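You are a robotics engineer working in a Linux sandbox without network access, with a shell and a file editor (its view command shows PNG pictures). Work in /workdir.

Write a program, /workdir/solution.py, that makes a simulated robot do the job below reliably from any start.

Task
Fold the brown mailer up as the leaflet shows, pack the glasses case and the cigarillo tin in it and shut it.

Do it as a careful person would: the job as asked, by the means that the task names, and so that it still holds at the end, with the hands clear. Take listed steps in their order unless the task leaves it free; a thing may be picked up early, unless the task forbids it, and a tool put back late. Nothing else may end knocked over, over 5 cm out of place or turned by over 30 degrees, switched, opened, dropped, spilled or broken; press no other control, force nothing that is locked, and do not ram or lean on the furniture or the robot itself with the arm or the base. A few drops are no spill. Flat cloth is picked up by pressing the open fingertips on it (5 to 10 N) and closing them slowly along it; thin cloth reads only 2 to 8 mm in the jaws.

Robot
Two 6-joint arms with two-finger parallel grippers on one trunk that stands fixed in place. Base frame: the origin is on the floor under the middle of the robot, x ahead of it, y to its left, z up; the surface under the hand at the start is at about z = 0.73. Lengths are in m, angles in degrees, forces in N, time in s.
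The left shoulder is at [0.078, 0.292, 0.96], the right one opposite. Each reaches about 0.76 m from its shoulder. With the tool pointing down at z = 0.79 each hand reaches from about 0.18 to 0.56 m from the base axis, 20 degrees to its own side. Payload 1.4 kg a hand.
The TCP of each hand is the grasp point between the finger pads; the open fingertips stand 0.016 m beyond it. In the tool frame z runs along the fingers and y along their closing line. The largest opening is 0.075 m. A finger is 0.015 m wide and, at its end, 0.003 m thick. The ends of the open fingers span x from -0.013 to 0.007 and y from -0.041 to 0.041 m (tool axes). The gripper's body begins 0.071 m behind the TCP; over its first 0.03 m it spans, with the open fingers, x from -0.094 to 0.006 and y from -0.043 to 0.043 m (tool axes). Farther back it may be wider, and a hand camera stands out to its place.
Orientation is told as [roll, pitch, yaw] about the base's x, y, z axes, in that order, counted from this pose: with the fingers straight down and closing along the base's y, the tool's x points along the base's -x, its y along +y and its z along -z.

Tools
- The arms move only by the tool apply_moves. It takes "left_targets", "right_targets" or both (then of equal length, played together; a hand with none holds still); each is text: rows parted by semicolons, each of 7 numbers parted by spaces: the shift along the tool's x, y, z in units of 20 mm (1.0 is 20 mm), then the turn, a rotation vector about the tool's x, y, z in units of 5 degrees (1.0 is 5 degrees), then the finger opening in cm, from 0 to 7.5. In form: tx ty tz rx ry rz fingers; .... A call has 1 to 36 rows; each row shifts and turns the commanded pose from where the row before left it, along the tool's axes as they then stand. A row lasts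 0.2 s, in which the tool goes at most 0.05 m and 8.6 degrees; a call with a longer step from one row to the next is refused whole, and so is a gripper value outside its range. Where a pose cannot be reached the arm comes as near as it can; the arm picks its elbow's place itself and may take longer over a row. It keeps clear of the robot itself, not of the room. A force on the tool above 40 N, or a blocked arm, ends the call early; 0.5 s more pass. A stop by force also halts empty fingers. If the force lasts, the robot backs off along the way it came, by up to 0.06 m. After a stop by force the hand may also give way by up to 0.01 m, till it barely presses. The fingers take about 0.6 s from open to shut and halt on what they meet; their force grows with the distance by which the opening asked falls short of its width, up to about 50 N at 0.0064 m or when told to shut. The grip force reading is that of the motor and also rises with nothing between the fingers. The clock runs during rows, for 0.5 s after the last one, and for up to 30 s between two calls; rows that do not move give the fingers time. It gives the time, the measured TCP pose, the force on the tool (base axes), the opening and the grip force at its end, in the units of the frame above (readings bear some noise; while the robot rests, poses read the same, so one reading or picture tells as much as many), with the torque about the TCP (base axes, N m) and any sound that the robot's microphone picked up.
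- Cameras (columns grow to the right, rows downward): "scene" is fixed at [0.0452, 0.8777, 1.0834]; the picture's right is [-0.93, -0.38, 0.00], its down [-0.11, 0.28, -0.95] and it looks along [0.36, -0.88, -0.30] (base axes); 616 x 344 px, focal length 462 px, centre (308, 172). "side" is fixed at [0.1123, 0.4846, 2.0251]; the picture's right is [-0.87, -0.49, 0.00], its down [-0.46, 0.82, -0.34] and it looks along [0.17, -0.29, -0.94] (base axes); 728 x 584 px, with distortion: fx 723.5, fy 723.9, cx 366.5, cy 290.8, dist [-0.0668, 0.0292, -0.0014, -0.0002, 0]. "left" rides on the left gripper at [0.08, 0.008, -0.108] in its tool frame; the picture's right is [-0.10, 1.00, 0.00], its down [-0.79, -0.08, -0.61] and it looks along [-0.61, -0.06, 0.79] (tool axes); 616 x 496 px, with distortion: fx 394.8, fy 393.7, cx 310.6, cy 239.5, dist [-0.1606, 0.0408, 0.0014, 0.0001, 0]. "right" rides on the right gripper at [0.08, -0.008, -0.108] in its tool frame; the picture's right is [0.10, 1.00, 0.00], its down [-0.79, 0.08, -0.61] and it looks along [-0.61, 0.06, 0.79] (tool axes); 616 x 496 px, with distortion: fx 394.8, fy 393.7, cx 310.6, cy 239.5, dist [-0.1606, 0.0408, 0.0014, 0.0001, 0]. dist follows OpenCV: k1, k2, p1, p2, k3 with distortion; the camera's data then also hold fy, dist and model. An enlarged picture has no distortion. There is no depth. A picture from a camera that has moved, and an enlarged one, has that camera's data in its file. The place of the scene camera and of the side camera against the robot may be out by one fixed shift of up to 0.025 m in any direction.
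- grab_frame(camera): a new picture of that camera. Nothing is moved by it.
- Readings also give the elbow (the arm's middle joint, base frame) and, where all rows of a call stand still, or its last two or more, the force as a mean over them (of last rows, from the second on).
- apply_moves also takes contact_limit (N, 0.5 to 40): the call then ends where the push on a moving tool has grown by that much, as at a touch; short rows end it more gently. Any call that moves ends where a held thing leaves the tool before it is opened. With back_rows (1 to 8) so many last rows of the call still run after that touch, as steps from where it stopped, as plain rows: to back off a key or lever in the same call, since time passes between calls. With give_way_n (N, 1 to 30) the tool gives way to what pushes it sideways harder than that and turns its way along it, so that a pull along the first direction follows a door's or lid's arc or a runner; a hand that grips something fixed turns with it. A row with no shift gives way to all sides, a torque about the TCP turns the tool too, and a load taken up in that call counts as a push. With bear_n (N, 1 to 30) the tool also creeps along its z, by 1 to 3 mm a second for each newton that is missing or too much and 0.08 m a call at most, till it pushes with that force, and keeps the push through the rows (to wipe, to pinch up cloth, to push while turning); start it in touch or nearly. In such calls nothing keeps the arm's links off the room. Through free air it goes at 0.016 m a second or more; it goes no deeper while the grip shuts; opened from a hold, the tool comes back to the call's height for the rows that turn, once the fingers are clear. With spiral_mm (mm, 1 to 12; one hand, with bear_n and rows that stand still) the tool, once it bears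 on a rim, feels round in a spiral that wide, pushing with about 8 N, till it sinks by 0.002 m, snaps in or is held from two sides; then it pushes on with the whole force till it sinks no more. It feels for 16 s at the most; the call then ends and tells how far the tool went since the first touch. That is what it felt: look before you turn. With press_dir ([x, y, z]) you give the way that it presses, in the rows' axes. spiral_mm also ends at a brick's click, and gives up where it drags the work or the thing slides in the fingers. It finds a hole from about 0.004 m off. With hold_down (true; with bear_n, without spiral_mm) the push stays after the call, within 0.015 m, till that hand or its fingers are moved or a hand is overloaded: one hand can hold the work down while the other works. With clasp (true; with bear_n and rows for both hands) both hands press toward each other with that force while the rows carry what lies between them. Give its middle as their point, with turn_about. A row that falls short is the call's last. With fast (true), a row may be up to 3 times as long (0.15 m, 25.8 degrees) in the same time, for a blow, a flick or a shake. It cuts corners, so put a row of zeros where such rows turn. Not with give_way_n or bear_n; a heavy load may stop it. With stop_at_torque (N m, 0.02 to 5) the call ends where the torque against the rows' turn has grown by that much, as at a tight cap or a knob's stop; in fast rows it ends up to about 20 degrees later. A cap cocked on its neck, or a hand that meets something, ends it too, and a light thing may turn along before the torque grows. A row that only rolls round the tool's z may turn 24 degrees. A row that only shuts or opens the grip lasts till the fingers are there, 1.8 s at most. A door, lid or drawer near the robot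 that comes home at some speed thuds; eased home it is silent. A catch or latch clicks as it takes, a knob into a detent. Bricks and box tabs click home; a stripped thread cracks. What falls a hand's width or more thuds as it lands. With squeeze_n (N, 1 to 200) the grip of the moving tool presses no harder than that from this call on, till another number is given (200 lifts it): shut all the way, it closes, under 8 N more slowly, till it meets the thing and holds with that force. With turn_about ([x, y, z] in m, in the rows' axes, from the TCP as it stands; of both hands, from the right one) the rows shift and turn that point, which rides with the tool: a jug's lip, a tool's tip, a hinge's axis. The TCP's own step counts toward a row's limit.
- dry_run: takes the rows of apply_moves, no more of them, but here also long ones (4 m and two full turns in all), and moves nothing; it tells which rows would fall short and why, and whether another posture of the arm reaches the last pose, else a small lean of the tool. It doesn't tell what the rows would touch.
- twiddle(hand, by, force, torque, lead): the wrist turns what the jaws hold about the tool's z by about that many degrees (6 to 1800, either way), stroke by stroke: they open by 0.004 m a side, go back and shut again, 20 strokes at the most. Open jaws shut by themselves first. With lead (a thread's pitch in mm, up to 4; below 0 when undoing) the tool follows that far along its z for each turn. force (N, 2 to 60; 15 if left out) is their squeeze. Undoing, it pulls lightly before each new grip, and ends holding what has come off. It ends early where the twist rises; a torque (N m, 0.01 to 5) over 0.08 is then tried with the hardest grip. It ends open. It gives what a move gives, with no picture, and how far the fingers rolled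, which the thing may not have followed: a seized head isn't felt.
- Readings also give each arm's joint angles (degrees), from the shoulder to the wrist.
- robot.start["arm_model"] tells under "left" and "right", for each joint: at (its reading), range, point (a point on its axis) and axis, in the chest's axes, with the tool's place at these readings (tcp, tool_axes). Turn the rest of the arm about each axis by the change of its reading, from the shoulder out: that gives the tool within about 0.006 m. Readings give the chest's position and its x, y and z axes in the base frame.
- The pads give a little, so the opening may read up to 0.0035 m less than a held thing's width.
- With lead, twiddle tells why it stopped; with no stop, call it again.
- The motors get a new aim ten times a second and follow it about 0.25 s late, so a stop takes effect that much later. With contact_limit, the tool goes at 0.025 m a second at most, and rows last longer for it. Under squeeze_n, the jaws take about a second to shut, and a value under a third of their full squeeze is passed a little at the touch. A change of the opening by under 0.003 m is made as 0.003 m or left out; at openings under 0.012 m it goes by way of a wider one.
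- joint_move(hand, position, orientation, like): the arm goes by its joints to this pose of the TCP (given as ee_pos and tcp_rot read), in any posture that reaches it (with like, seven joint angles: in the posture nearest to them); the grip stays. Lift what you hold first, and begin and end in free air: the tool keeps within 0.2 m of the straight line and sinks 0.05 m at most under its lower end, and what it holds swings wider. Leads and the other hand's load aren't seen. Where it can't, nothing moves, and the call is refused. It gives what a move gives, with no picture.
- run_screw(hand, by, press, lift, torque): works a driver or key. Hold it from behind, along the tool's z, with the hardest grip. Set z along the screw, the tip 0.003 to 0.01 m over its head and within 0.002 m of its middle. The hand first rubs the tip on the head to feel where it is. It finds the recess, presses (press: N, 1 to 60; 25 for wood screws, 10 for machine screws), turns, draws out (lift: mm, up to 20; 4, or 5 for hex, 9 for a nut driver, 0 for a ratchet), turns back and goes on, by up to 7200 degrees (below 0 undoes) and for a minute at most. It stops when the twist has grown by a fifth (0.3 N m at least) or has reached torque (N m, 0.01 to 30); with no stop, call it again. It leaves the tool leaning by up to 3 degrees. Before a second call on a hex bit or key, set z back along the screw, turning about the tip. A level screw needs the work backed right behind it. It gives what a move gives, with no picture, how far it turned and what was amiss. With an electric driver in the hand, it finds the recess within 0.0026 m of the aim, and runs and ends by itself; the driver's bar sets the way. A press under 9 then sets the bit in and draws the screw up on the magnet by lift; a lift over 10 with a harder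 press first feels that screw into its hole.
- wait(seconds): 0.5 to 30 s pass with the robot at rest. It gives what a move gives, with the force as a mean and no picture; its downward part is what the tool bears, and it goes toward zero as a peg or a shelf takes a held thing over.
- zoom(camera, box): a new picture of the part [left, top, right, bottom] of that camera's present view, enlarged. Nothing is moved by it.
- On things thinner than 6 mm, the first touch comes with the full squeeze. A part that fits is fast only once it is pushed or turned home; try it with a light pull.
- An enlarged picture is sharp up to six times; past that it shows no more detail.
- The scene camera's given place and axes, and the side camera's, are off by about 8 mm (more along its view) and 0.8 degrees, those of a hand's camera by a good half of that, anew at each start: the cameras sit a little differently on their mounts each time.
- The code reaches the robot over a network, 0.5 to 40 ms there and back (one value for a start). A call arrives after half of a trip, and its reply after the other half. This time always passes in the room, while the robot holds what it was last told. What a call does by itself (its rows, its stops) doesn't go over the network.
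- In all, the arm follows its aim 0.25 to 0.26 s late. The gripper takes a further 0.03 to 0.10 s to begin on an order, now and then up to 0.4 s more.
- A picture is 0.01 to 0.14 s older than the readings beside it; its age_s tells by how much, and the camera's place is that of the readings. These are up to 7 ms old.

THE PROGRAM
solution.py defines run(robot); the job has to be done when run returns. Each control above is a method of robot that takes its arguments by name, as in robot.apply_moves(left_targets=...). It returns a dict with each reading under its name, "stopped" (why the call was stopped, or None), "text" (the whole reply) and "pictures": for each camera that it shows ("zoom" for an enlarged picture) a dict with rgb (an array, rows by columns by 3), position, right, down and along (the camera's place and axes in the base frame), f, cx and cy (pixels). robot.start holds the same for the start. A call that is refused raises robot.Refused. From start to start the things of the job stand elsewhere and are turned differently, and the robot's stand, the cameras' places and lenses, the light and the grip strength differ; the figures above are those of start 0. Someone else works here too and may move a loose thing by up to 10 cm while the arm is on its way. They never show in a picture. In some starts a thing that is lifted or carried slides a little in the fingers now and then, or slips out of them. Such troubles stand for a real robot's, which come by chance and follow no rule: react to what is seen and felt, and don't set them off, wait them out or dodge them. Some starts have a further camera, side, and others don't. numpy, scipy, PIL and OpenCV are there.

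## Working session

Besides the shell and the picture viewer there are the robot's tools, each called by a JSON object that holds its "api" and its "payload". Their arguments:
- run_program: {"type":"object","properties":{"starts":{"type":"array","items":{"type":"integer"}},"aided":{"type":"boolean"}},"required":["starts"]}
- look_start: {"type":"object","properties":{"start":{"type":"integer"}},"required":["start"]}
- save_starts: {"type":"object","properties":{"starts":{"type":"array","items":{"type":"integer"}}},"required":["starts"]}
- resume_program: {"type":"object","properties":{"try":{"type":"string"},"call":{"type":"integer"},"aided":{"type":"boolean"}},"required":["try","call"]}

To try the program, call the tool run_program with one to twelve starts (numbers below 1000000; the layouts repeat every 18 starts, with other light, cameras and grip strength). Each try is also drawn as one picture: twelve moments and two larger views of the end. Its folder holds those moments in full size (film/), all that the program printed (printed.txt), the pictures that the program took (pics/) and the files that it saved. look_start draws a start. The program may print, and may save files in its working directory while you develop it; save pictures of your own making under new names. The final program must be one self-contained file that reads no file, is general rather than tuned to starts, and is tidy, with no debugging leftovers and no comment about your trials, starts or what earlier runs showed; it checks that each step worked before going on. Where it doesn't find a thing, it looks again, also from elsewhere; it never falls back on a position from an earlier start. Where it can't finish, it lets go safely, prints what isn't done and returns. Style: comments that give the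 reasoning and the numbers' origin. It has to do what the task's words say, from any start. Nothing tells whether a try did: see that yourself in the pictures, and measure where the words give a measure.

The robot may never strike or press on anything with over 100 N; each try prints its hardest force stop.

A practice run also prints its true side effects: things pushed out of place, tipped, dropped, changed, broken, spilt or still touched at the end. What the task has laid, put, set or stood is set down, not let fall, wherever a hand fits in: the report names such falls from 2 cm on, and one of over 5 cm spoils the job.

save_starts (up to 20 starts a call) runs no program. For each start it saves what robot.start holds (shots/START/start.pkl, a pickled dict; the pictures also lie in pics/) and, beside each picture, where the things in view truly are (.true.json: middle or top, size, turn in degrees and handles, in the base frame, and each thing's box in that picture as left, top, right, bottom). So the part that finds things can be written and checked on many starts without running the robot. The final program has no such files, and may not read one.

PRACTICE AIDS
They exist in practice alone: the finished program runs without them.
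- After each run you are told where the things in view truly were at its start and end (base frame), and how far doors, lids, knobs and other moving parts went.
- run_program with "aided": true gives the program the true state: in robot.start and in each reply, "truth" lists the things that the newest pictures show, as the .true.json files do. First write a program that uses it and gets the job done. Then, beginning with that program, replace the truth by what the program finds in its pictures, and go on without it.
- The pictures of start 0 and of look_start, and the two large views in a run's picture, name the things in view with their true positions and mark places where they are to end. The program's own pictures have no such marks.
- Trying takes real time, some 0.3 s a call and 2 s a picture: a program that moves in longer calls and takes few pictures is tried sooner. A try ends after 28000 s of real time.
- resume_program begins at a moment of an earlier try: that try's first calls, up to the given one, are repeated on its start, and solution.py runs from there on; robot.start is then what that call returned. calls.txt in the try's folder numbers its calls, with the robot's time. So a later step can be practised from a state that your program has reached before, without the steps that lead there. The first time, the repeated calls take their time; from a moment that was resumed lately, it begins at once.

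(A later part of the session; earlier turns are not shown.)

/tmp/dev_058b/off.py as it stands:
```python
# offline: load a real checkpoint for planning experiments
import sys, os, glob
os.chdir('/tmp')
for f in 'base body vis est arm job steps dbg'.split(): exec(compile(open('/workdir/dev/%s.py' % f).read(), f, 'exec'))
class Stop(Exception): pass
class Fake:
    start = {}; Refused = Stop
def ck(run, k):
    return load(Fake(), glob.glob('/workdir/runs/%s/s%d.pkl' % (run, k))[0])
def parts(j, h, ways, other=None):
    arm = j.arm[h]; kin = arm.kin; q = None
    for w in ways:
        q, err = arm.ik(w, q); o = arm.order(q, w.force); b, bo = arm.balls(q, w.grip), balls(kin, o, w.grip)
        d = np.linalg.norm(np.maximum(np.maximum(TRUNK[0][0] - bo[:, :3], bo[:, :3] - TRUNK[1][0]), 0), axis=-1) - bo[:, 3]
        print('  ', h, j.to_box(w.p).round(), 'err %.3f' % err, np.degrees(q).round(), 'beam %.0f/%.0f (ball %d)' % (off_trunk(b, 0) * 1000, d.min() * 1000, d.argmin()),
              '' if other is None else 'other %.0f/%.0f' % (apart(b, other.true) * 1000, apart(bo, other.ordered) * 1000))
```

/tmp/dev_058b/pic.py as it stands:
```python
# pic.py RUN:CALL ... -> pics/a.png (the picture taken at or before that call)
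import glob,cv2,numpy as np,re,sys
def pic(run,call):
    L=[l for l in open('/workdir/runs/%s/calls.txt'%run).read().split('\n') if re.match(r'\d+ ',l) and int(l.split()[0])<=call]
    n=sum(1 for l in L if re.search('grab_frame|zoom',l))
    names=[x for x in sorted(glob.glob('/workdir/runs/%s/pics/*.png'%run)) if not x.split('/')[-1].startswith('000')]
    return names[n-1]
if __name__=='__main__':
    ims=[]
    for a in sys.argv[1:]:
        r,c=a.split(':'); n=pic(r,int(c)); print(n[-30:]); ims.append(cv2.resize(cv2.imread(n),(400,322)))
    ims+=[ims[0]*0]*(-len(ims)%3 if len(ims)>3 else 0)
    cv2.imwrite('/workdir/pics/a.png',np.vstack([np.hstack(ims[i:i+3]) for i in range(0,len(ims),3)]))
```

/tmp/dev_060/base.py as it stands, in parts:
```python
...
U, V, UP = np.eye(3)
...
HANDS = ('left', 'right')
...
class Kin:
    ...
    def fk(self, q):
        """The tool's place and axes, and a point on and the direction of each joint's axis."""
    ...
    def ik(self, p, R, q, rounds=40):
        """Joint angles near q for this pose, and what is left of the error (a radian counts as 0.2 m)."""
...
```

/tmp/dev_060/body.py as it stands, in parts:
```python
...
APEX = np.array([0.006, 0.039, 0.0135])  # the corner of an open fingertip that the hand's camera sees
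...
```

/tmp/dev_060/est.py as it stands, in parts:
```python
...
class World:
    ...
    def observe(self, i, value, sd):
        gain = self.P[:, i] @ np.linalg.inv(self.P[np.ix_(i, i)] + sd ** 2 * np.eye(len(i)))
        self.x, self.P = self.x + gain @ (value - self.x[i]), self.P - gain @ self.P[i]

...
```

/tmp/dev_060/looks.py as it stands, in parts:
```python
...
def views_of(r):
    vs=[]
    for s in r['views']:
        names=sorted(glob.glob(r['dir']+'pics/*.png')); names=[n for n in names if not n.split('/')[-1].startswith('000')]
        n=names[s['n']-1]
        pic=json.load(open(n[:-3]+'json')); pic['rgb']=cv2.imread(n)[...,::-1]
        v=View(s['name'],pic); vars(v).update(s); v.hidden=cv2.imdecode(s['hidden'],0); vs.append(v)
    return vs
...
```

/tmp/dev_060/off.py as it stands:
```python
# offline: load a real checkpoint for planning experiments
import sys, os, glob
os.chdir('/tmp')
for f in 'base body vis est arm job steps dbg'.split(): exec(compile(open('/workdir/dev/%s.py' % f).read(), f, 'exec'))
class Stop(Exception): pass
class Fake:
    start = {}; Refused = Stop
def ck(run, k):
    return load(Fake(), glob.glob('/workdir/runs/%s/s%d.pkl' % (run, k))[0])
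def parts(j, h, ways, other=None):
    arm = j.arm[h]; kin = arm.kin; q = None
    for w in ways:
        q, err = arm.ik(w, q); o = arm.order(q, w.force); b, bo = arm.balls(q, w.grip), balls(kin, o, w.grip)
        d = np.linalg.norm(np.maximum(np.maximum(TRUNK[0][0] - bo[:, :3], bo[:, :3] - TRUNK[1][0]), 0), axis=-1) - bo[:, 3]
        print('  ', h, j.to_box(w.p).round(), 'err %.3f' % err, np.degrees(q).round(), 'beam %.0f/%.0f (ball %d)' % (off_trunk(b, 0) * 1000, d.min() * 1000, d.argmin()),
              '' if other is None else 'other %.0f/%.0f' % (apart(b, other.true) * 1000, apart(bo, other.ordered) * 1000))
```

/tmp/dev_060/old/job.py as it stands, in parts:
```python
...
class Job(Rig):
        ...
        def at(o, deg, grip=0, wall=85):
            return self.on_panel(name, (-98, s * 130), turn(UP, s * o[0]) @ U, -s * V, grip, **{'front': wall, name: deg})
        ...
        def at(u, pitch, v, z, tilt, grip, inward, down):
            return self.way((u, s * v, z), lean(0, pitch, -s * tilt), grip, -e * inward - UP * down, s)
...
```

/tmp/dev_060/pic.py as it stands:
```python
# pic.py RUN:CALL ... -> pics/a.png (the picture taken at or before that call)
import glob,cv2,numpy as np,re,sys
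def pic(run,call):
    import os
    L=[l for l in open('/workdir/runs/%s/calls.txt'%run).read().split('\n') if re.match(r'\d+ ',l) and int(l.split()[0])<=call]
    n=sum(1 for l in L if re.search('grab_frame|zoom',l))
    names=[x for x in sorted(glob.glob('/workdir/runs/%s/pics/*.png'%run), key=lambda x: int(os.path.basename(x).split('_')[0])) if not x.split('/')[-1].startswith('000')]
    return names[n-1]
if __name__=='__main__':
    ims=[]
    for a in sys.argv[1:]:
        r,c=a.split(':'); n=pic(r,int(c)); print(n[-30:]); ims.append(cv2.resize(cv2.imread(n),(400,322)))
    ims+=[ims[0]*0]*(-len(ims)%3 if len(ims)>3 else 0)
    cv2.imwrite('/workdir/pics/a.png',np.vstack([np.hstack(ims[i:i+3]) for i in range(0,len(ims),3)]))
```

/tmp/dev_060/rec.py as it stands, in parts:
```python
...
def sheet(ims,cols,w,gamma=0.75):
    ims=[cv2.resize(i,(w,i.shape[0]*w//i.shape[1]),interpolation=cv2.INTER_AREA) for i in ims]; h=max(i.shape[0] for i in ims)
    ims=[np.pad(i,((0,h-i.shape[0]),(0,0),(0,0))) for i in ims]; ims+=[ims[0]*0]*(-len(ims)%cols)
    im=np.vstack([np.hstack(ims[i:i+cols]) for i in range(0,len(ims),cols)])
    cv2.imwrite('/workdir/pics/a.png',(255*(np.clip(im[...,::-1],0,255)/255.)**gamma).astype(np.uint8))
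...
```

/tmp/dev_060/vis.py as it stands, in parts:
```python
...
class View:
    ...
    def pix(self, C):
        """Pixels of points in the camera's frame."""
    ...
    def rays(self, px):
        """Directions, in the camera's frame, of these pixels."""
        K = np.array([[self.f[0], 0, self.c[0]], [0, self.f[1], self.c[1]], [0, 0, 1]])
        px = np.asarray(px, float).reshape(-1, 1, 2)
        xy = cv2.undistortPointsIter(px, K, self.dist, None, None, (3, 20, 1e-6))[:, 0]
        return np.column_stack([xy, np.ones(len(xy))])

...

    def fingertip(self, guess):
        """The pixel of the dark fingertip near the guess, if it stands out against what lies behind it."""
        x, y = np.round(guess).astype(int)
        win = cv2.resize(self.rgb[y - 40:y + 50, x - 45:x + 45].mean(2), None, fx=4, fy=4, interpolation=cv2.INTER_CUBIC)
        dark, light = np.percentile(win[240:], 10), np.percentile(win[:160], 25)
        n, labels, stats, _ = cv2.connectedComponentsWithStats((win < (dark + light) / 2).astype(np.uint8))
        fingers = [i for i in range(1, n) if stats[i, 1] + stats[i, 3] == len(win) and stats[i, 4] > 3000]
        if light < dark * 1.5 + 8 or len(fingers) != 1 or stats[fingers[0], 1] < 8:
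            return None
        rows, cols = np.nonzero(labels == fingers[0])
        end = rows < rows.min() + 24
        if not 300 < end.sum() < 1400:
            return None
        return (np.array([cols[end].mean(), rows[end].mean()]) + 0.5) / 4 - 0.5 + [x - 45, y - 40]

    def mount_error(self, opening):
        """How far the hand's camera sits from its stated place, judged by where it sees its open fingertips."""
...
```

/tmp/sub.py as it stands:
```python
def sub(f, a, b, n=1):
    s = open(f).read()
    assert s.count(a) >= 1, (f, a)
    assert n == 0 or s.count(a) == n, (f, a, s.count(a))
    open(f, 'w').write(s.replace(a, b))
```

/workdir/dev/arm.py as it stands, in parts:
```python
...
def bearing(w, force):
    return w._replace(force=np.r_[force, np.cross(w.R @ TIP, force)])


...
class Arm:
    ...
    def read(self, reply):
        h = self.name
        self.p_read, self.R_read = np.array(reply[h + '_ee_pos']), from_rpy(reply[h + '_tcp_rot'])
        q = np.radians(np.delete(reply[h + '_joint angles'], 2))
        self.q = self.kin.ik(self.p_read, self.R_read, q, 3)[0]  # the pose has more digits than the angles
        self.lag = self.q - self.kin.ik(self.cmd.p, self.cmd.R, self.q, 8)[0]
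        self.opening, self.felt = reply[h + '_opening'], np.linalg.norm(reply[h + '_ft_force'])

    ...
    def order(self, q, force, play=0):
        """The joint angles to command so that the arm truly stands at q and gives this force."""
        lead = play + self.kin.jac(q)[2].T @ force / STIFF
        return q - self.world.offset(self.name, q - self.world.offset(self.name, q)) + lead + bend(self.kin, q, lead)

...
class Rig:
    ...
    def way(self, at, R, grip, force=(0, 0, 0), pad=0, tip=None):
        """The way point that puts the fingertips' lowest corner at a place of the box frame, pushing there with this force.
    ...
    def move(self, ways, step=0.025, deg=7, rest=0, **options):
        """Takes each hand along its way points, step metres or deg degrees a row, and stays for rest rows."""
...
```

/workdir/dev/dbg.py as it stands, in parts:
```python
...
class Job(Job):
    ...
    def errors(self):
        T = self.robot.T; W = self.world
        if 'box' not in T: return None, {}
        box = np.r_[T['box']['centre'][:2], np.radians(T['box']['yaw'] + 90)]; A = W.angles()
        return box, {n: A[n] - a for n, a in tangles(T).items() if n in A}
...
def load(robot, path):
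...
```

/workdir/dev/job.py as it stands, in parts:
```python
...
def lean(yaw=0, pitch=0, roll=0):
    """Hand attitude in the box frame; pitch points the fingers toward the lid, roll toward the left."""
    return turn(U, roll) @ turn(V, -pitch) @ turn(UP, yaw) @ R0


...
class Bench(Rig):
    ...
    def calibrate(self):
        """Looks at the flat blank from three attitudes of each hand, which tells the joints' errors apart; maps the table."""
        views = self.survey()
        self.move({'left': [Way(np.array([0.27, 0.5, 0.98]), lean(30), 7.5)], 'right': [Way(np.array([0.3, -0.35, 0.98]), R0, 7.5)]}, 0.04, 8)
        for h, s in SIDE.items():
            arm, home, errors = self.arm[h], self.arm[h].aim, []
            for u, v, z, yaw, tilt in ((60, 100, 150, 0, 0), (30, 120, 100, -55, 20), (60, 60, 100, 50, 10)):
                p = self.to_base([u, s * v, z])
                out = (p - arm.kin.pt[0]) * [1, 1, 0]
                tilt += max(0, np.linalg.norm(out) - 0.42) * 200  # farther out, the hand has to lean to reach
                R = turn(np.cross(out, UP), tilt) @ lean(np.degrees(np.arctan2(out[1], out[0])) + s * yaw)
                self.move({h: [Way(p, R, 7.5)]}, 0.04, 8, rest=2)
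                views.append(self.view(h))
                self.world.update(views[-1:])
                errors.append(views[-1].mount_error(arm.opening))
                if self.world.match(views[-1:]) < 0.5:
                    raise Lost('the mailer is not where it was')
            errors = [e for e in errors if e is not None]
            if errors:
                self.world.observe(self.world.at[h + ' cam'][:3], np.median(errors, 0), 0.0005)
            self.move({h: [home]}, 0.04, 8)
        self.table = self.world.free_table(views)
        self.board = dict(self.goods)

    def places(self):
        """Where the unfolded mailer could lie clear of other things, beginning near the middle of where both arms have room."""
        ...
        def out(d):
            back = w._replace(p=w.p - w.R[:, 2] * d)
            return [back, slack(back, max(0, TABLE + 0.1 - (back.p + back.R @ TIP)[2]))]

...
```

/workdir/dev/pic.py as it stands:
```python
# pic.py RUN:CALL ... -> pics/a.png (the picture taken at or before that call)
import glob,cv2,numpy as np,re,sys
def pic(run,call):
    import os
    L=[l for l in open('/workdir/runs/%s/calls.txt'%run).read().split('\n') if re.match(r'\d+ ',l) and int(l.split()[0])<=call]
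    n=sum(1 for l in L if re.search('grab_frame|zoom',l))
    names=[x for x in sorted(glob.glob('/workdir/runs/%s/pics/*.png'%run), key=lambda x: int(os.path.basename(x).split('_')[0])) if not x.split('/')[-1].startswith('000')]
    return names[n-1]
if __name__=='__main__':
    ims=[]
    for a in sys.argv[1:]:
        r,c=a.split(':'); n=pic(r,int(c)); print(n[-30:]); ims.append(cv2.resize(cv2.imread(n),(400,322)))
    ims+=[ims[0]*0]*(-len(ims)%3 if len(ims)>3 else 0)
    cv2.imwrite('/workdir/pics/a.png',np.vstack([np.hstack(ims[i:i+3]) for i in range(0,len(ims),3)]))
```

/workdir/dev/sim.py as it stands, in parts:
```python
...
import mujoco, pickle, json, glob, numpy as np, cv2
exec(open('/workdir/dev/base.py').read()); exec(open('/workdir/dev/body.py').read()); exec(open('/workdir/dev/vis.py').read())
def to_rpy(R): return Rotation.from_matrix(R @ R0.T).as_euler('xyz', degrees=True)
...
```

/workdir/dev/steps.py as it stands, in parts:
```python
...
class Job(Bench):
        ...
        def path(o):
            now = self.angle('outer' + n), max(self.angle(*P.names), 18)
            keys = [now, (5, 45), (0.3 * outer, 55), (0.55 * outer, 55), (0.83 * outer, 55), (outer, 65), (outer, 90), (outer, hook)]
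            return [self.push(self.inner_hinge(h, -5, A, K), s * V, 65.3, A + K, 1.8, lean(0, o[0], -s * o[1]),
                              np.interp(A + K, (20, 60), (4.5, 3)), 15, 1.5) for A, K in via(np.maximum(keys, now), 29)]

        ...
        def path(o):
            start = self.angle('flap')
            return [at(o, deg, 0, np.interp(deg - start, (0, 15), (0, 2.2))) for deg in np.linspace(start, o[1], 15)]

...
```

View /workdir/pics/a.png

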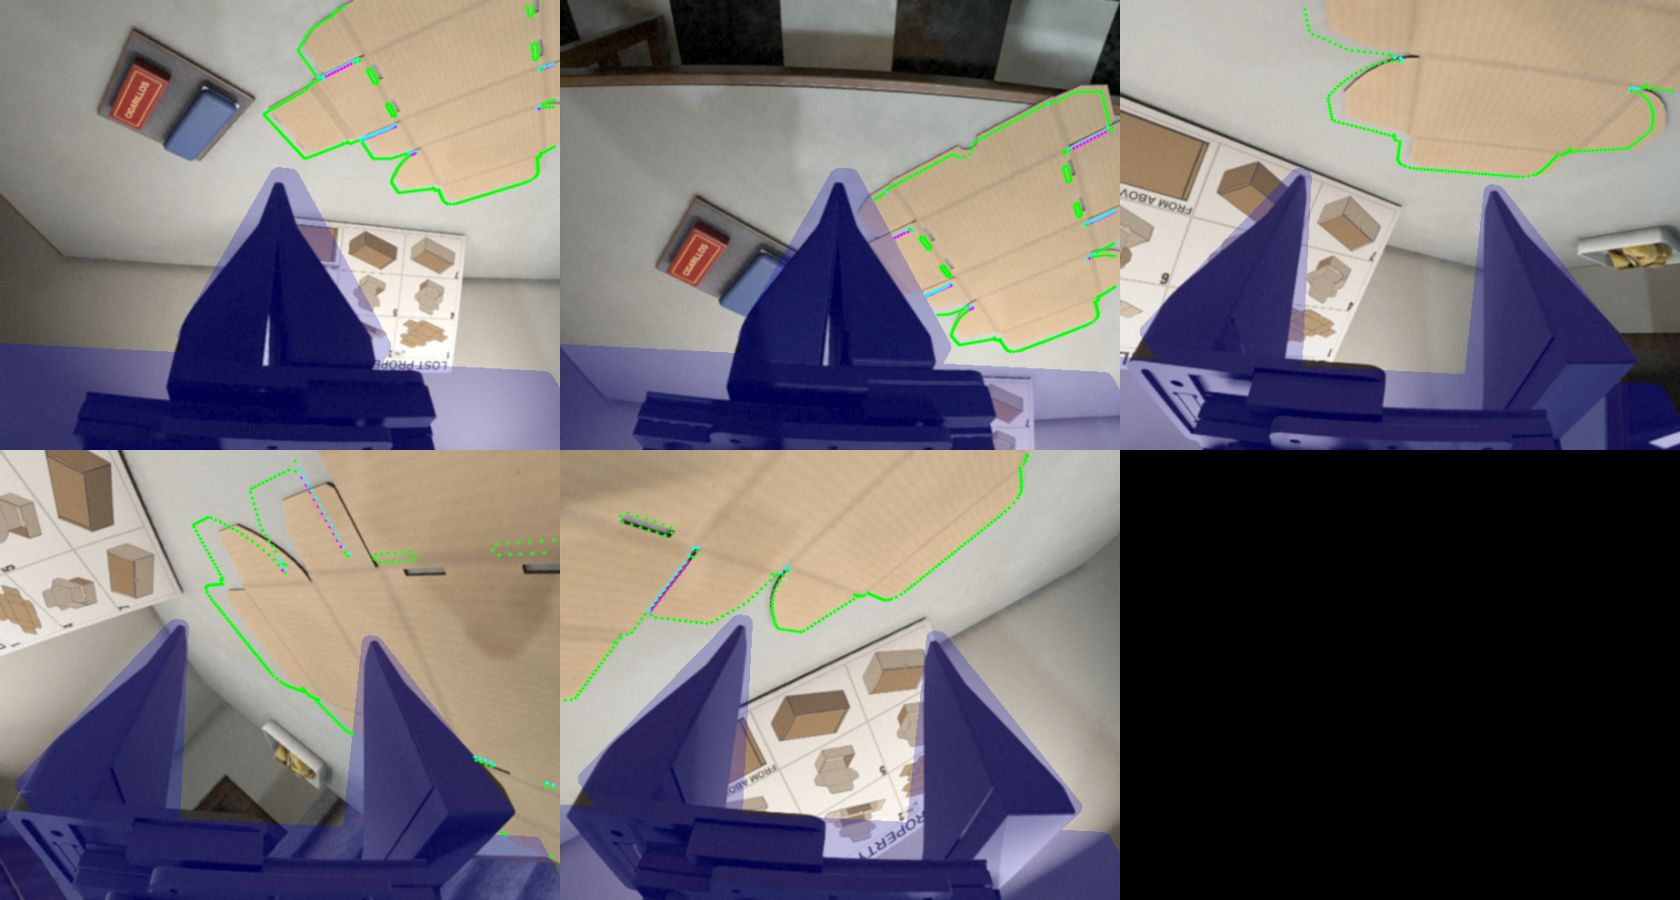

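```bash
cd /workdir; cat > /tmp/l5.py <<'E'
exec(open('/workdir/dev/looks.py').read())
import os
seen=set()
for run in sorted(glob.glob('/workdir/runs/05[4-9]_*')+glob.glob('/workdir/runs/06*'))[::-1]:
    run=os.path.basename(run); st=run.split('_')[1]
    if st in seen or not os.path.exists('/workdir/runs/%s/looks.pkl'%run): continue
    f=open('/workdir/runs/%s/looks.pkl'%run,'rb'); r=pickle.load(f); r['dir']='/workdir/runs/%s/'%run
    if r['kind']!='calib': continue
    seen.add(st); V_=views_of(r); out=[]
    for h in HANDS:
        vs=[v for v in V_ if v.name==h][-3:]
        es=[v.mount_error(0.075) for v in vs]; ok=[e for e in es if e is not None]
        u=copy.copy(vs[0]); u.rgb=np.max([v.rgb for v in vs],0); m=u.mount_error(0.075)
        out.append('%d %s sp%.1f max %s'%(len(ok), np.median(ok,0)*1000 if ok else None, np.linalg.norm(np.ptp(ok,axis=0))*1000 if ok else 0, None if m is None else (m-(np.median(ok,0) if ok else 0))*1000))
    print(run, ' | '.join(out))
E
python3 /tmp/l5.py
```

```text
062_start68 3 [-4.5 -4.3 -3.5] sp1.9 max [-0.  -0.2  0.4] | 2 [3.9 1.  1.8] sp1.8 max [-0.2  0.3 -0. ]
062_start66 2 [1.8 2.1 0.1] sp1.7 max [ 0.  -0.3 -0.3] | 3 [-3.8  2.5  1.5] sp1.0 max [0.  0.2 0.1]
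062_start65 3 [ 5.6 -0.9 -5.1] sp2.0 max [ 0.  -0.4 -0. ] | 3 [ 2.5 -1.7 -0.3] sp1.1 max [ 0. -0. -0.]
062_start63 3 [-8.7  1.2  6. ] sp0.8 max [-0.  -0.  -0.1] | 3 [-2.6 -5.7  1.2] sp31.5 max [ 0.8 -0.9 -1.4]
062_start62 3 [ 7.   1.7 -6.1] sp1.3 max [-0.  -0.   0.1] | 2 [ 4.4 -1.2  5.2] sp0.6 max [-0.2 -0.2 -0.1]
062_start60 3 [ 1.9  1.  -7.9] sp1.2 max [ 0.2 -0.   0.1] | 3 [  3.3  -2.4 -12.1] sp2.1 max [-0.   0.2 -0.3]
062_start58 3 [ 0.9  0.8 -0.6] sp1.1 max [ 0.3  0.  -0. ] | 3 [-0.6  0.1 -1.8] sp1.5 max [ 0.   0.  -0.1]
062_start56 2 [-5.4 -1.1  7.1] sp0.8 max [-0.1 -0.3 -0.2] | 2 [ 0.9 -1.7  3.4] sp0.9 max [ 0.4  0.1 -0.1]
062_start55 3 [-3.7 -0.8 -0. ] sp1.1 max [-0.2 -0.  -0.1] | 2 [ 5.4  0.6 -9. ] sp0.5 max [ 0.2 -0.3  0.1]
062_start54 2 [2.  2.3 2.6] sp0.5 max [0.1 0.2 0.1] | 2 [-1.7  4.1  5.1] sp0.9 max [-0.4 -0.2 -0.1]
062_start52 3 [ 4.5  1.3 -1.1] sp1.2 max [ 0.   0.  -0.1] | 3 [ 4.7  4.5 -6.8] sp1.9 max [ 0.   0.  -0.2]
062_start41 3 [-2.7 -0.1  7.4] sp1.4 max [ 0.  -0.   0.2] | 1 [-9.7  9.  18.3] sp0.0 max [ 12.   -6.7 -17.3]
061_start53 1 [-4.4  2.5  2.8] sp0.0 max [ 0.  0. -0.] | 2 [ 7.2  2.7 -4.2] sp0.5 max [ 0.1 -0.2  0. ]
061_start51 3 [ 3.5 -3.1  1.7] sp1.4 max [-0.   0.  -0.1] | 2 [-1.   0.5  1.5] sp1.6 max [-0.4 -0.4  0. ]
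061_start49 2 [-1.3  0.6 -3.1] sp0.9 max [0.  0.4 0.2] | 3 [ 3.9 -1.9 -4.6] sp1.4 max [-0.  0. -0.]
061_start47 3 [  8.9   6.  -11.7] sp1.1 max [0. 0. 0.] | 3 [-1.   2.2 -0.3] sp1.4 max [-0.   0.  -0.1]
061_start46 3 [-3.2 -0.2 -2.6] sp1.4 max [0.1 0.  0.3] | 3 [ 0.8 -1.6  6.6] sp4.3 max [ 0.   0.8 -0. ]
061_start45 3 [-0.8 -1.4 -4.1] sp1.8 max [ 0.  -0.  -0.2] | 3 [-8.9  0.8  2.3] sp10.0 max [ 3.6 -3.1 -8.1]
061_start44 3 [ 9.4 -3.6 -8. ] sp3.7 max [-0.1  0.1 -0.1] | 3 [ 3.8  3.7 -6.4] sp1.5 max [ 0.1 -0.  -0.1]
061_start43 2 [ 3.1  0.9 -2.2] sp0.7 max [-0.4 -0.1  0.1] | 2 [ 5.1  1.5 -6.3] sp0.7 max [-0.3  0.1  0. ]
061_start42 3 [-2.4 -0.1 -4.3] sp1.5 max [ 0.   0.5 -0.3] | 3 [-5.   4.9 -4.2] sp1.0 max [-0.1 -0.  -0. ]
061_start39 2 [-1.6 -4.9 -1. ] sp0.7 max [-0.1 -0.3  0. ] | 3 [-1.  -2.1 -3.6] sp0.8 max [-0.   0.2 -0.3]
059_start50 3 [ 2.2  5.2 -6.1] sp1.8 max [ 0.  -0.  -0.4] | 0 None sp0.0 max [-3.7 -1.2  8.8]
059_start48 3 [ 9.1 -1.2 -7.2] sp1.2 max [-0.   0.  -0.2] | 3 [ 2.  -3.9 -1.3] sp1.5 max [-0.2 -0.  -0.4]
059_start40 2 [0.5 0.6 1.7] sp0.6 max [-0.2  0.1 -0.2] | 2 [-0.6  6.7  0.7] sp0.3 max [-0.1  0.  -0. ]
059_start38 2 [-7.2  3.1  4.8] sp0.5 max [ 0.1 -0.2 -0. ] | 2 [7.  3.4 0.6] sp0.1 max [ 0.  0. -0.]
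059_start37 3 [-1.   0.9  5.9] sp1.9 max [ 0.   0.  -0.1] | 3 [ 3.6  2.3 -4.1] sp12.6 max [ 0.4 -0.9 -0.4]
059_start36 3 [-0.8 -2.3 -1.2] sp1.5 max [-0.   0.  -0.1] | 3 [ 0.1 -0.9  1. ] sp0.7 max [-0.1 -0.  -0.1]
058_start9 3 [ 3.9 -0.4 -1.2] sp1.7 max [-0.  -0.  -0.2] | 3 [-1.1  1.5 -0.5] sp19.3 max [ 0.4 -0.3 -0. ]
058_start7 1 [-1.7  4.2  0.1] sp0.0 max [ 0.  0. -0.] | 3 [ 3.5 -3.  -1.1] sp1.0 max [ 0.2  0.  -0. ]
058_start6 3 [ 2.6  0.1 -1.8] sp1.8 max [ 0.  -0.  -0.1] | 3 [-2.   6.5 -0.5] sp1.2 max [-0.1 -0.  -0.2]
058_start4 3 [ 1.6 -3.7 -2.2] sp1.6 max [-0.   0.5  0. ] | 3 [ 4.  -0.  -4.7] sp2.0 max [ 0.  -0.  -0.2]
058_start17 2 [ 2.1 -4.3 -3.8] sp0.6 max [ 0.2  0.3 -0. ] | 3 [-1.7 -3.1 -0.9] sp5.4 max [ 0.5  0.4 -0.5]
058_start15 3 [ 5.   3.6 -4.6] sp1.0 max [-0.  -0.   0.2] | 2 [  8.1  -3.  -10.2] sp1.5 max [-0.5  0.1 -0.3]
058_start14 2 [-0.5  0.   5.6] sp1.5 max [ 0.5 -0.3  0.3] | 2 [-4.9  4.2  3. ] sp13.7 max [ 3.3 -2.2 -6.1]
058_start12 2 [ 0.  -2.8 -1.4] sp0.7 max [-0.1 -0.2  0.2] | 3 [-5.8  1.9  6.8] sp1.3 max [-0.  0. -0.]
058_start11 3 [-3.7  2.3  4.7] sp1.9 max [ 0.  -0.2 -0.2] | 3 [-6.8 -3.   4.9] sp0.6 max [ 0.3 -0.  -0.1]
058_start10 3 [-7.5 -0.8  8.5] sp1.2 max [-0.   0.1  0.1] | 2 [ 0.  -2.6 -2.7] sp1.0 max [-0.3 -0.4 -0.1]
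058_start1 3 [-3.5 -1.6  2.2] sp1.0 max [ 0.2 -0.   0.3] | 3 [ 1.6 -1.8 -1.4] sp1.0 max [-0.2  0.1 -0.1]
058_start0 2 [ 6.5 -2.1 -7.4] sp0.9 max [-0.  -0.4 -0.1] | 2 [ 6.4 -1.6 -4. ] sp0.5 max [ 0.2  0.1 -0.2]
057_start8 3 [-5.9  1.1 -3. ] sp1.6 max [-0.   0.  -0.1] | 2 [2.7 4.7 4.7] sp0.3 max [ 0.1 -0.   0. ]
057_start5 3 [0.9 0.5 8.9] sp1.4 max [ 0.4 -0.   0.1] | 1 [-3.1  2.7  1.5] sp0.0 max [ 0.1  0.9 -0.3]
057_start3 2 [-0.4 -1.1 -3.7] sp1.0 max [0.4 0.3 0. ] | 2 [ 0.6  3.5 -1.8] sp1.2 max [0.1 0.6 0.2]
054_start2 2 [ 1.5  6.  -0.5] sp0.6 max [-0.1 -0.2 -0.2] | 3 [ 7.6 -4.1  5.3] sp0.7 max [ 0.1 -0.1 -0.3]
054_start13 3 [-0.8 -0.6  3.2] sp2.1 max [-0.   0.2 -0.1] | 2 [5.8 0.5 0.8] sp4.2 max [-1.4  0.5  1.7]
```

```bash
cd /workdir; cat > /tmp/l6.py <<'E'
exec(open('/workdir/dev/looks.py').read())
rows=[]
for run in ('061_start45','058_start14','062_start41','059_start50'):
    f=open('/workdir/runs/%s/looks.pkl'%run,'rb'); r=pickle.load(f); r['dir']='/workdir/runs/%s/'%run
    vs=[v for v in views_of(r) if v.name=='right'][-3:]
    u=copy.copy(vs[0]); u.rgb=np.max([v.rgb for v in vs],0); ims=[]
    for v in vs+[u]:
        mid, half = APEX * [1, 0, 1] - v.p, V * APEX[1]
        im=np.clip(v.rgb,0,255).astype(np.uint8).copy()
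        for s in (-1,1):
            p=v.fingertip(v.pix((mid+s*half)@v.R))
            if p is not None: cv2.circle(im,(int(p[0]*16),int(p[1]*16)),20,(255,0,0),-1,cv2.LINE_AA,4)
        rows.append(im[160:260,150:460])
sheet(rows,4,420)
E
python3 /tmp/l6.py
```

```text
(no output)
```

View /workdir/pics/a.png

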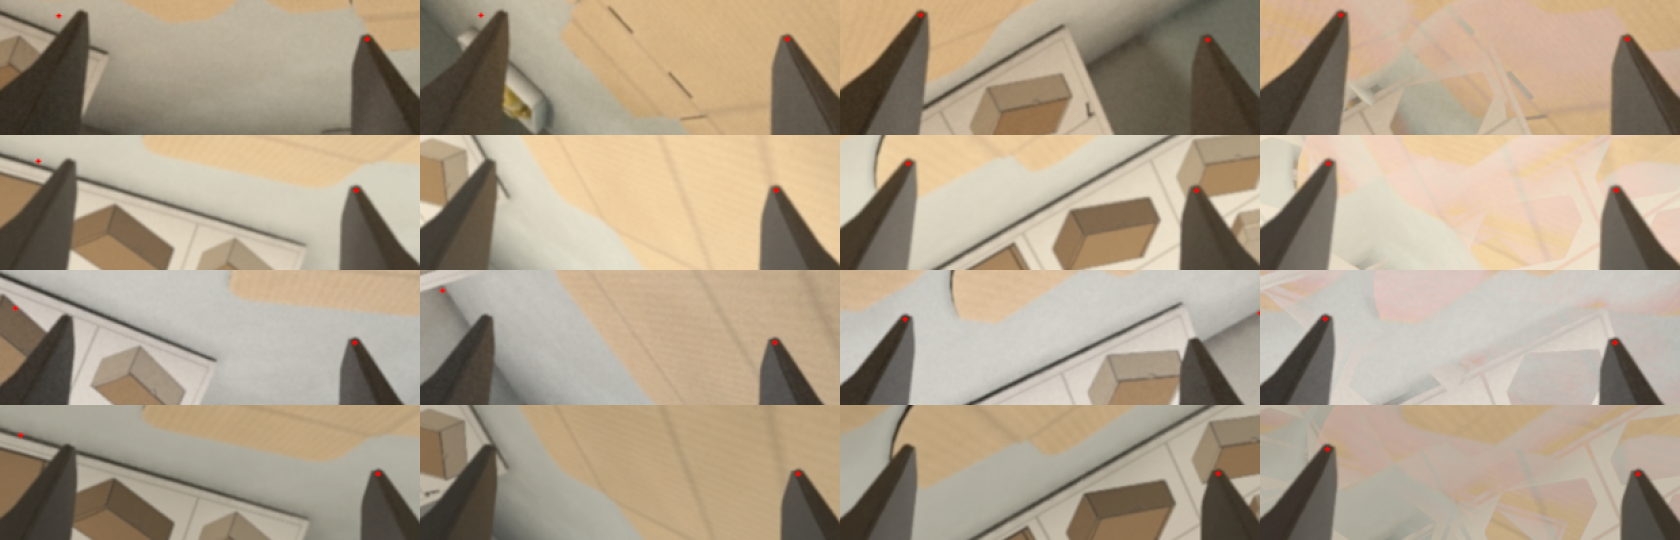

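```bash
cd /workdir; cp -r dev /tmp/dev_062; cat > /tmp/e1.py <<'E'
exec(open('/tmp/sub.py').read())
s=open('/workdir/dev/vis.py').read()
i=s.index("    def fingertip(self, guess):")
s=s[:i].rstrip()+'''


def fingertip(image, guess):
    """The pixel of the dark fingertip near the guess, if it stands out against what lies behind it."""
    x, y = np.round(guess).astype(int)
    win = cv2.resize(image[y - 40:y + 50, x - 45:x + 45], None, fx=4, fy=4, interpolation=cv2.INTER_CUBIC)
    dark, light = np.percentile(win[240:], 10), np.percentile(win[:160], 25)
    n, labels, stats, _ = cv2.connectedComponentsWithStats((win < (dark + light) / 2).astype(np.uint8))
    fingers = [i for i in range(1, n) if stats[i, 1] + stats[i, 3] == len(win) and stats[i, 4] > 3000]
    if light < dark * 1.5 + 8 or len(fingers) != 1 or stats[fingers[0], 1] < 8:
        return None
    rows, cols = np.nonzero(labels == fingers[0])
    end = rows < rows.min() + 24
    if not 300 < end.sum() < 1400:
        return None
    return (np.array([cols[end].mean(), rows[end].mean()]) + 0.5) / 4 - 0.5 + [x - 45, y - 40]


def mount_error(views):
    """How far a hand's camera sits from its stated place, judged by where it sees its wide open fingertips.

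    The fingers are dark in all these views, and whatever lies behind them is light in one at least."""
    view, image = views[0], np.max([v.rgb.mean(2) for v in views], 0)
    mid, half = APEX * [1, 0, 1] - view.p, APEX * V
    px = [fingertip(image, view.pix((mid + s * half) @ view.R)) for s in (-1, 1)]
    if px[0] is None or px[1] is None:
        return None
    r = view.rays(px) @ view.R.T
    tips = r * np.linalg.lstsq(np.stack([-r[0], r[1]], 1), 2 * half, rcond=None)[0][:, None]
    return mid - tips.mean(0) if np.linalg.norm(tips[1] - tips[0] - 2 * half) < 0.002 else None
'''
open('/workdir/dev/vis.py','w').write(s)
sub('job.py',"arm, home, errors = self.arm[h], self.arm[h].aim, []","arm, home = self.arm[h], self.arm[h].aim")
sub('job.py',"                errors.append(views[-1].mount_error(arm.opening))\n","")
sub('job.py',"""            errors = [e for e in errors if e is not None]
            if errors:
                self.world.observe(self.world.at[h + ' cam'][:3], np.median(errors, 0), 0.0005)
            self.move({h: [home]}, 0.04, 8)
""","""            self.move({h: [home]}, 0.04, 8)
            error = mount_error(views[-3:] + [self.view(h)])
            if error is not None:
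                self.world.observe(self.world.at[h + ' cam'][:3], error, 0.0005)
""")
E
cat /tmp/sub.py; cd dev; python3 /tmp/e1.py; cd ..; sed -i 's/es=\[v.mount_error.*$/ok=[]/; s/u=copy.copy.*$/m=mount_error(vs)/' /tmp/l5.py; python3 /tmp/l5.py | sed 's/0 None sp0.0 max//g' | head -14;  awk '/^-- 2 /,/^END/' runs/062_start52/log.txt | cut -c1-230 | grep -v "LOOK" | sed -n '1,4p;/^-- 4/,$p' | head -50
```

```text
def sub(f, a, b, n=1):
    s = open(f).read()
    assert s.count(a) >= 1, (f, a)
    assert n == 0 or s.count(a) == n, (f, a, s.count(a))
    open(f, 'w').write(s.replace(a, b))
062_start68  [-4.6 -4.5 -3.1] |  [3.7 1.3 1.8]
062_start66  [ 1.8  1.8 -0.1] |  [-3.8  2.7  1.6]
062_start65  [ 5.6 -1.3 -5.1] |  [ 2.5 -1.7 -0.4]
062_start63  [-8.8  1.2  5.9] |  [-1.8 -6.6 -0.1]
062_start62  [ 6.9  1.7 -5.9] |  [ 4.2 -1.5  5.1]
062_start60  [ 2.1  1.  -7.8] |  [  3.3  -2.2 -12.4]
062_start58  [ 1.2  0.8 -0.6] |  [-0.6  0.1 -2. ]
062_start56  [-5.5 -1.4  6.9] |  [ 1.4 -1.6  3.3]
062_start55  [-3.9 -0.8 -0.2] |  [ 5.6  0.3 -8.8]
062_start54  [2.1 2.5 2.6] |  [-2.   3.9  5. ]
062_start52  [ 4.5  1.3 -1.1] |  [ 4.7  4.5 -7. ]
062_start41  [-2.7 -0.1  7.6] |  [2.3 2.2 1. ]
061_start53  [-4.4  2.5  2.8] |  [ 7.3  2.4 -4.1]
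061_start51  [ 3.4 -3.   1.5] |  [-1.4  0.1  1.6]
-- 2 slide the mailer within reach #50
   place [420. 170.  -2.]
 82.2 #51 lift_off:1228 |  box 480 157 11 t0 | r [30 -18 45] e[-3 3 1] g0 F[1 -1 -2]
 86.6 #52 travel:1041 |  | r [-258 -365 222] e[-3 0 -2] g75 F[2 0 1]
-- 4 raise the front wall #94
138.7 #95 lift_off:1228 |  | l [32 17 41] e[-2 -3 -2] g0 F[1 0 -2]
   hold right [32. -0.  4.] [20. -9. -3.]
142.7 #96 travel:1041 |  | l [-124 242 222] e[-1 -1 -2] g75 F[2 1 1]
146.7 #97 travel:1041 |  | r [30 -3 30] e[-2 -3 -3] g0 F[-3 -4 2]
149.7 #101 hold:1278 |  | r [28 1 2] e[-4 1 -2] g0 F[0 -2 19]
   option (26, 24, 7, 5)
155.8 #102 travel:1041 |  | l [-100 22 34] e[-3 1 -3] g75 F[0 1 0]
156.7 #103 raise_edge:1417 |  | l [-103 21 13] e[-7 -1 -1] g75 F[0 1 1]
158.2 #107 raise_edge:1420 |  | l [-102 21 12] e[-6 -1 -3] g75 F[0 1 2]
160.0 #109 raise_edge:1422 |  | l [-96 23 3] e[0 2 -4] g75 F[0 -1 1]
161.2 #110 raise_edge:1425 |  | l [-91 24 2] e[-1 2 -3] g75 F[-7 1 2]
167.2 #111 raise_edge:1426 | front=47 | l [-71 24 49] e[-5 2 -8] g75 F[-10 0 2] r [20 -11 -19] e[-12 -11 -23] g0 F[5 -2 19]
   STOP stopped in row 9 (right hand): the arm was blocked (hand on something outside); the commanded pose is now the measured one
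171.7 #114 raise_edge:1427 | front=32 | l [-103 21 45] e[0 0 0] g75 F[0 0 1] r [25 -4 -3] e[0 0 0] g0 F[2 2 2]
171.7 #114 TROUBLE stopped in row 9 (right hand): the arm was blocked (hand on something outside); the comman
172.8 #115 let_go:1233 |  | l [-103 21 45] e[0 0 0] g75 F[0 -1 0]
   best 0.04
174.4 #116 let_go:1240 |  | l [-109 37 99] e[-1 0 -1] g75 F[1 -1 -1]
175.7 #117 let_go:1233 |  | r [30 3 7] e[5 7 10] g30 F[1 0 2]
   best 0.04
178.2 #120 let_go:1240 |  | r [28 -1 10] e[0 0 0] g30 F[-1 -1 1]
178.2 #120 TROUBLE right hand out of reach, approached as far as the arm can: row 1 (row 1: joint 3 at its en
179.3 #121 let_go:1233 |  | l [-109 37 100] e[0 0 0] g75 F[0 0 0]
   best 0.04
180.4 #122 let_go:1240 |  | l [-111 54 136] e[2 1 -1] g75 F[0 0 -2]
181.6 #123 let_go:1233 |  | r [28 1 12] e[1 2 2] g30 F[1 0 0]
   best 0.04
183.5 #124 let_go:1240 |  | r [19 -19 76] e[-3 -5 -24] g30 F[-1 -2 -2]
   hold right [28.  3.  6.] [  0. -45.  90.]
192.9 #128 travel:1041 |  | r [47 17 84] e[19 14 48] g0 F[2 2 1]
   STOP stopped in row 10 (right hand): the arm was blocked (hand on something outside); the commanded pose is now the measured one
198.2 #134 hold:1278 |  | r [9 -18 -26] e[0 0 0] g0 F[4 2 1]
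198.2 #134 TROUBLE stopped in row 10 (right hand): the arm was blocked (hand on something outside); the comma
199.3 #135 let_go:1233 |  | l [-110 57 137] e[0 0 0] g75 F[1 0 0]
   best 0.04
200.5 #136 let_go:1240 |  | l [-113 72 174] e[1 -1 1] g75 F[0 0 -1]
202.0 #137 let_go:1233 |  | r [11 -10 -6] e[3 9 20] g30 F[0 -1 5]
   best 0.04
204.5 #140 let_go:1240 |  | r [14 -17 -4] e[0 0 0] g30 F[2 1 1]
Not done: raise the front wall (right hand out of reach, approached as far as the arm can: row 1 (row 1: joint 3 at its end (1 is at the shoulder); short by 0.012 m and 1.0 degrees)).
205.7 #141 let_go:1233 |  | l [-114 72 175] e[0 0 0] g75 F[0 0 0]
   best 0.04
206.8 #142 let_go:1240 |  | l [-119 88 212] e[0 0 0] g75 F[0 0 -1]
207.9 #143 let_go:1233 |  | r [14 -16 -1] e[0 1 3] g30 F[-1 -1 -1]
   best 0.04
```

```bash
cd /workdir; cat dev/base.py | sed -n 20,98p; cat > /tmp/h1.py <<'E'
exec(open('/workdir/dev/off.py').read())
j=ck('062_start52',4); arm=j.arm['right']; print(np.degrees(arm.kin.lim).T, j.world.pose*1000)
w=j.way((28,0,3), lean(0,10,20),0,-16*UP)
for F in ([0,0,0],[0,0,-16],[-7.7,0,-27]):
    w2=bearing(w,np.array(F,float)); q,err=arm.ik(w2); o=arm.order(q,w2.force); print(F,np.degrees(q),np.degrees(o), arm.kin.fk(o)[0]*1000, arm.kin.fk(q)[0]*1000)
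E
python3 /tmp/h1.py; awk '$1>=110 && $1<=142' runs/062_start52/calls.txt | cut -c1-200 | tr '\n' ';'
```

```text
from scipy.spatial.distance import cdist
from scipy.spatial.transform import Rotation

U, V, UP = np.eye(3)
TABLE = 0.73
HANDS = ('left', 'right')
SIDE = {'left': 1, 'right': -1}
OTHER = {'left': 'right', 'right': 'left'}
R0 = np.diag([-1.0, 1.0, -1.0])  # the tool's axes at roll = pitch = yaw = 0


class Halt(Exception):
    """A step cannot go on as planned."""


def unit(v):
    return np.asarray(v, float) / np.linalg.norm(v)


def rotmat(v):
    return cv2.Rodrigues(np.asarray(v, float))[0]


def rotvec(R):
    return cv2.Rodrigues(np.ascontiguousarray(R))[0].ravel()


def turn(axis, deg):
    return rotmat(unit(axis) * np.radians(deg))


def from_rpy(rpy):
    return Rotation.from_euler('xyz', rpy, degrees=True).as_matrix() @ R0


class Kin:
    """One arm's kinematics, from robot.start['arm_model'] without its third joint, which never moves."""

    def __init__(self, model, chest):
        k = [0, 1, 3, 4, 5, 6]
        self.at = np.radians(np.array(model['at'])[k])
        self.lim = np.radians(np.array(model['range'])[k])
        self.pt = np.array(model['point'])[k] + chest
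        self.ax = np.array([unit(model['axis'][i]) for i in k])
        self.p0 = np.array(model['tcp']) + chest
        u, _, vt = np.linalg.svd(np.array(model['tool_axes']).T)
        self.R0 = u @ vt

    def fk(self, q):
        """The tool's place and axes, and a point on and the direction of each joint's axis."""
        R, t, pts, axs = np.eye(3), np.zeros(3), [], []
        for i in range(6):
            pts.append(R @ self.pt[i] + t)
            axs.append(R @ self.ax[i])
            Ri = rotmat(self.ax[i] * (q[i] - self.at[i]))
            R, t = R @ Ri, t + R @ (self.pt[i] - Ri @ self.pt[i])
        return R @ self.p0 + t, R @ self.R0, np.array(pts), np.array(axs)

    def jac(self, q):
        p, R, pts, axs = self.fk(q)
        return p, R, np.vstack([np.cross(axs, p - pts).T, axs.T])

    def guess(self, p):
        """Elbow up, the arm turned toward p."""
        d = p - self.pt[0]
        return np.array([np.arctan2(d[1], d[0]) * self.ax[0, 2], 0.9, 1.5, 0.7, 1.57, 0])

    def ik(self, p, R, q, rounds=40):
        """Joint angles near q for this pose, and what is left of the error (a radian counts as 0.2 m)."""
        weight = np.array([1, 1, 1, 0.2, 0.2, 0.2])
        for _ in range(rounds):
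            pc, Rc, J = self.jac(q)
            e = np.r_[p - pc, rotvec(R @ Rc.T)] * weight
            if np.linalg.norm(e) < 3e-5:
                break
            J = J * weight[:, None]
            dq = np.linalg.solve(J.T @ J + 1e-5 * np.eye(6), J.T @ e)
            q = np.clip(q + dq * min(1, 0.4 / np.abs(dq).max()), *self.lim.T)
        return q, np.linalg.norm(e)
[[-148.  -88.    2.  -88.    2. -118.]
 [ 173.  118.  175.   88.  178.  118.]] [417.4 174.2 -23.3]
[0, 0, 0] [45.3 83.6 22.4 52.5 84.  49.5] [44.6 83.3 22.5 50.8 80.4 52.3] [445.  166.9 758.1] [442.3 157.6 749.2]
[0, 0, -16] [45.3 83.6 22.4 52.5 84.  49.5] [44.6 90.4 26.3 57.2 85.2 50.7] [401.8 104.2 663.1] [442.3 157.6 749.2]
[-7.7, 0, -27] [45.3 83.6 22.4 52.5 84.  49.5] [47.4 96.1 30.  69.5 82.  49.7] [306.3  51.3 618.3] [442.3 157.6 749.2]
110 161.2 s apply_moves;111 167.2 s apply_moves;112 170.0 s apply_moves;113 170.7 s joint_move;114 171.7 s joint_move;115 172.8 s apply_moves;116 174.4 s apply_moves;117 175.7 s apply_moves;118 176.5 s apply_moves;119 177.2 s joint_move;120 178.2 s joint_move;121 179.3 s apply_moves;122 180.4 s apply_moves;123 181.6 s apply_moves;124 183.5 s apply_moves;125 183.6 s grab_frame;126 183.6 s grab_frame;127 183.6 s zoom;128 192.9 s apply_moves;129 193.0 s grab_frame;130 193.0 s grab_frame;131 193.1 s zoom;132 196.4 s apply_moves;133 197.2 s joint_move;134 198.2 s joint_move;135 199.3 s apply_moves;136 200.5 s apply_moves;137 202.0 s apply_moves;138 202.8 s apply_moves;139 203.6 s joint_move;140 204.5 s joint_move;141 205.7 s apply_moves;142 206.8 s apply_moves;
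```

```bash
cd /workdir; for r in runs/06[12]_*; do echo $r $(awk '/^-- 4 /,/^-- 5/' $r/log.txt | grep "   hold" | head -1 | cut -c14-) $(awk '/^-- 4 /,/^-- 5/' $r/log.txt | grep "raise_edge:142[0-9] | front=[45]" | head -1 | sed 's/.*| l/l/; s/.* r \[/r [/') $(awk '/^-- 2 /,/^-- 5/' $r/log.txt | grep "   place" | tail -1); done | sed 's/runs.//'; python3 dev/pic.py 062_start52:125 062_start52:126 062_start52:127 062_start52:104 062_start52:105 062_start52:106
```

```text
061_start39 [32. -0. 4.] [20. -9. -3.] r [28 -3 2] e[-4 -3 -2] g0 F[5 0 20] place [385. 170. -2.]
061_start41 [32. -0. 4.] [20. -9. -3.] r [29 1 12] e[-3 2 8] g0 F[3 -4 22] place [380. 170. 3.]
061_start42 [32. -0. 4.] [20. -9. -3.] r [28 -5 2] e[-4 -5 -1] g0 F[6 -1 22] place [370. 170. -2.]
061_start43 [32. -0. 4.] [20. -9. -3.] r [31 -8 4] e[-1 -8 0] g0 F[6 -2 22] place [380. 170. -2.]
061_start44 [32. -0. 4.] [20. -9. -3.] place [380. 170. -2.]
061_start45 [28. 3. 6.] [ 0. -45. 90.] r [25 -1 9] e[-2 -2 3] g0 F[3 -6 22] place [380. 240. -2.]
061_start46 [32. -0. 4.] [20. -9. -3.] place [365. 180. -2.]
061_start47 [28. 3. 6.] [ 0. -45. 90.] r [29 -5 7] e[0 1 1] g0 F[4 -4 20] place [335. 250. -16.]
061_start49 [32. -0. 4.] [20. -9. -3.] r [29 -3 3] e[-3 -3 -1] g0 F[5 0 19] place [380. 170. -2.]
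061_start51 [28. 3. 6.] [ -0. -45. 90.] place [375. 220. 3.]
061_start52 [32. -0. 4.] [20. -9. -3.] r [21 -4 1] e[-11 -3 -3] g0 F[3 -2 20] place [420. 170. -2.]
061_start53 [32. -0. 4.] [20. -9. -3.] r [28 -3 2] e[-3 -3 -2] g0 F[6 -1 21] place [385. 180. -2.]
062_start41 [32. -0. 4.] [20. -9. -3.] r [32 1 13] e[0 1 10] g0 F[-2 -3 22] place [380. 170. 3.]
062_start52 [32. -0. 4.] [20. -9. -3.] r [20 -11 -19] e[-12 -11 -23] g0 F[5 -2 19] place [420. 170. -2.]
062_start54 [32. -0. 4.] [20. -9. -3.] r [30 -5 1] e[-2 -5 -2] g0 F[5 -2 25] place [355. 180. -2.]
062_start55 [28. 3. 6.] [ 0. -45. 90.] r [24 -2 4] e[-4 -4 -2] g0 F[3 -5 25] place [355. 270. -2.]
062_start56 [32. -0. 4.] [20. -9. -3.] r [27 -3 3] e[-5 -2 -1] g0 F[5 -3 24] place [350. 170. -2.]
062_start58 [32. -0. 4.] [20. -9. -3.] r [28 -5 1] e[-4 -5 -3] g0 F[7 0 24] place [380. 170. -2.]
062_start60 [32. -0. 4.] [20. -9. -3.] r [30 -5 2] e[-2 -5 -2] g0 F[5 -4 24] place [365. 170. -2.]
062_start62 [32. -0. 4.] [20. -9. -3.] r [29 -3 4] e[-3 -2 0] g0 F[6 -2 24] place [380. 170. -2.]
062_start63 [28. 3. 6.] [ 0. -45. 90.] r [26 -1 6] e[-2 -3 0] g0 F[6 -3 24] place [380. 240. -2.]
062_start65 [32. -0. 4.] [20. -9. -3.] place [330. 180. -16.]
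062_start66 [32. -0. 4.] [20. -9. -3.] r [28 -4 0] e[-4 -4 -3] g0 F[3 -5 25] place [380. 170. -2.]
062_start68 [32. -0. 4.] [20. -9. -3.] r [29 0 2] e[-3 0 -2] g0 F[5 -2 24] place [380. 170. -2.]
/062_start52/pics/146_left.png
062_start52/pics/147_right.png
/062_start52/pics/148_zoom.png
/062_start52/pics/123_left.png
062_start52/pics/124_right.png
/062_start52/pics/125_zoom.png
```

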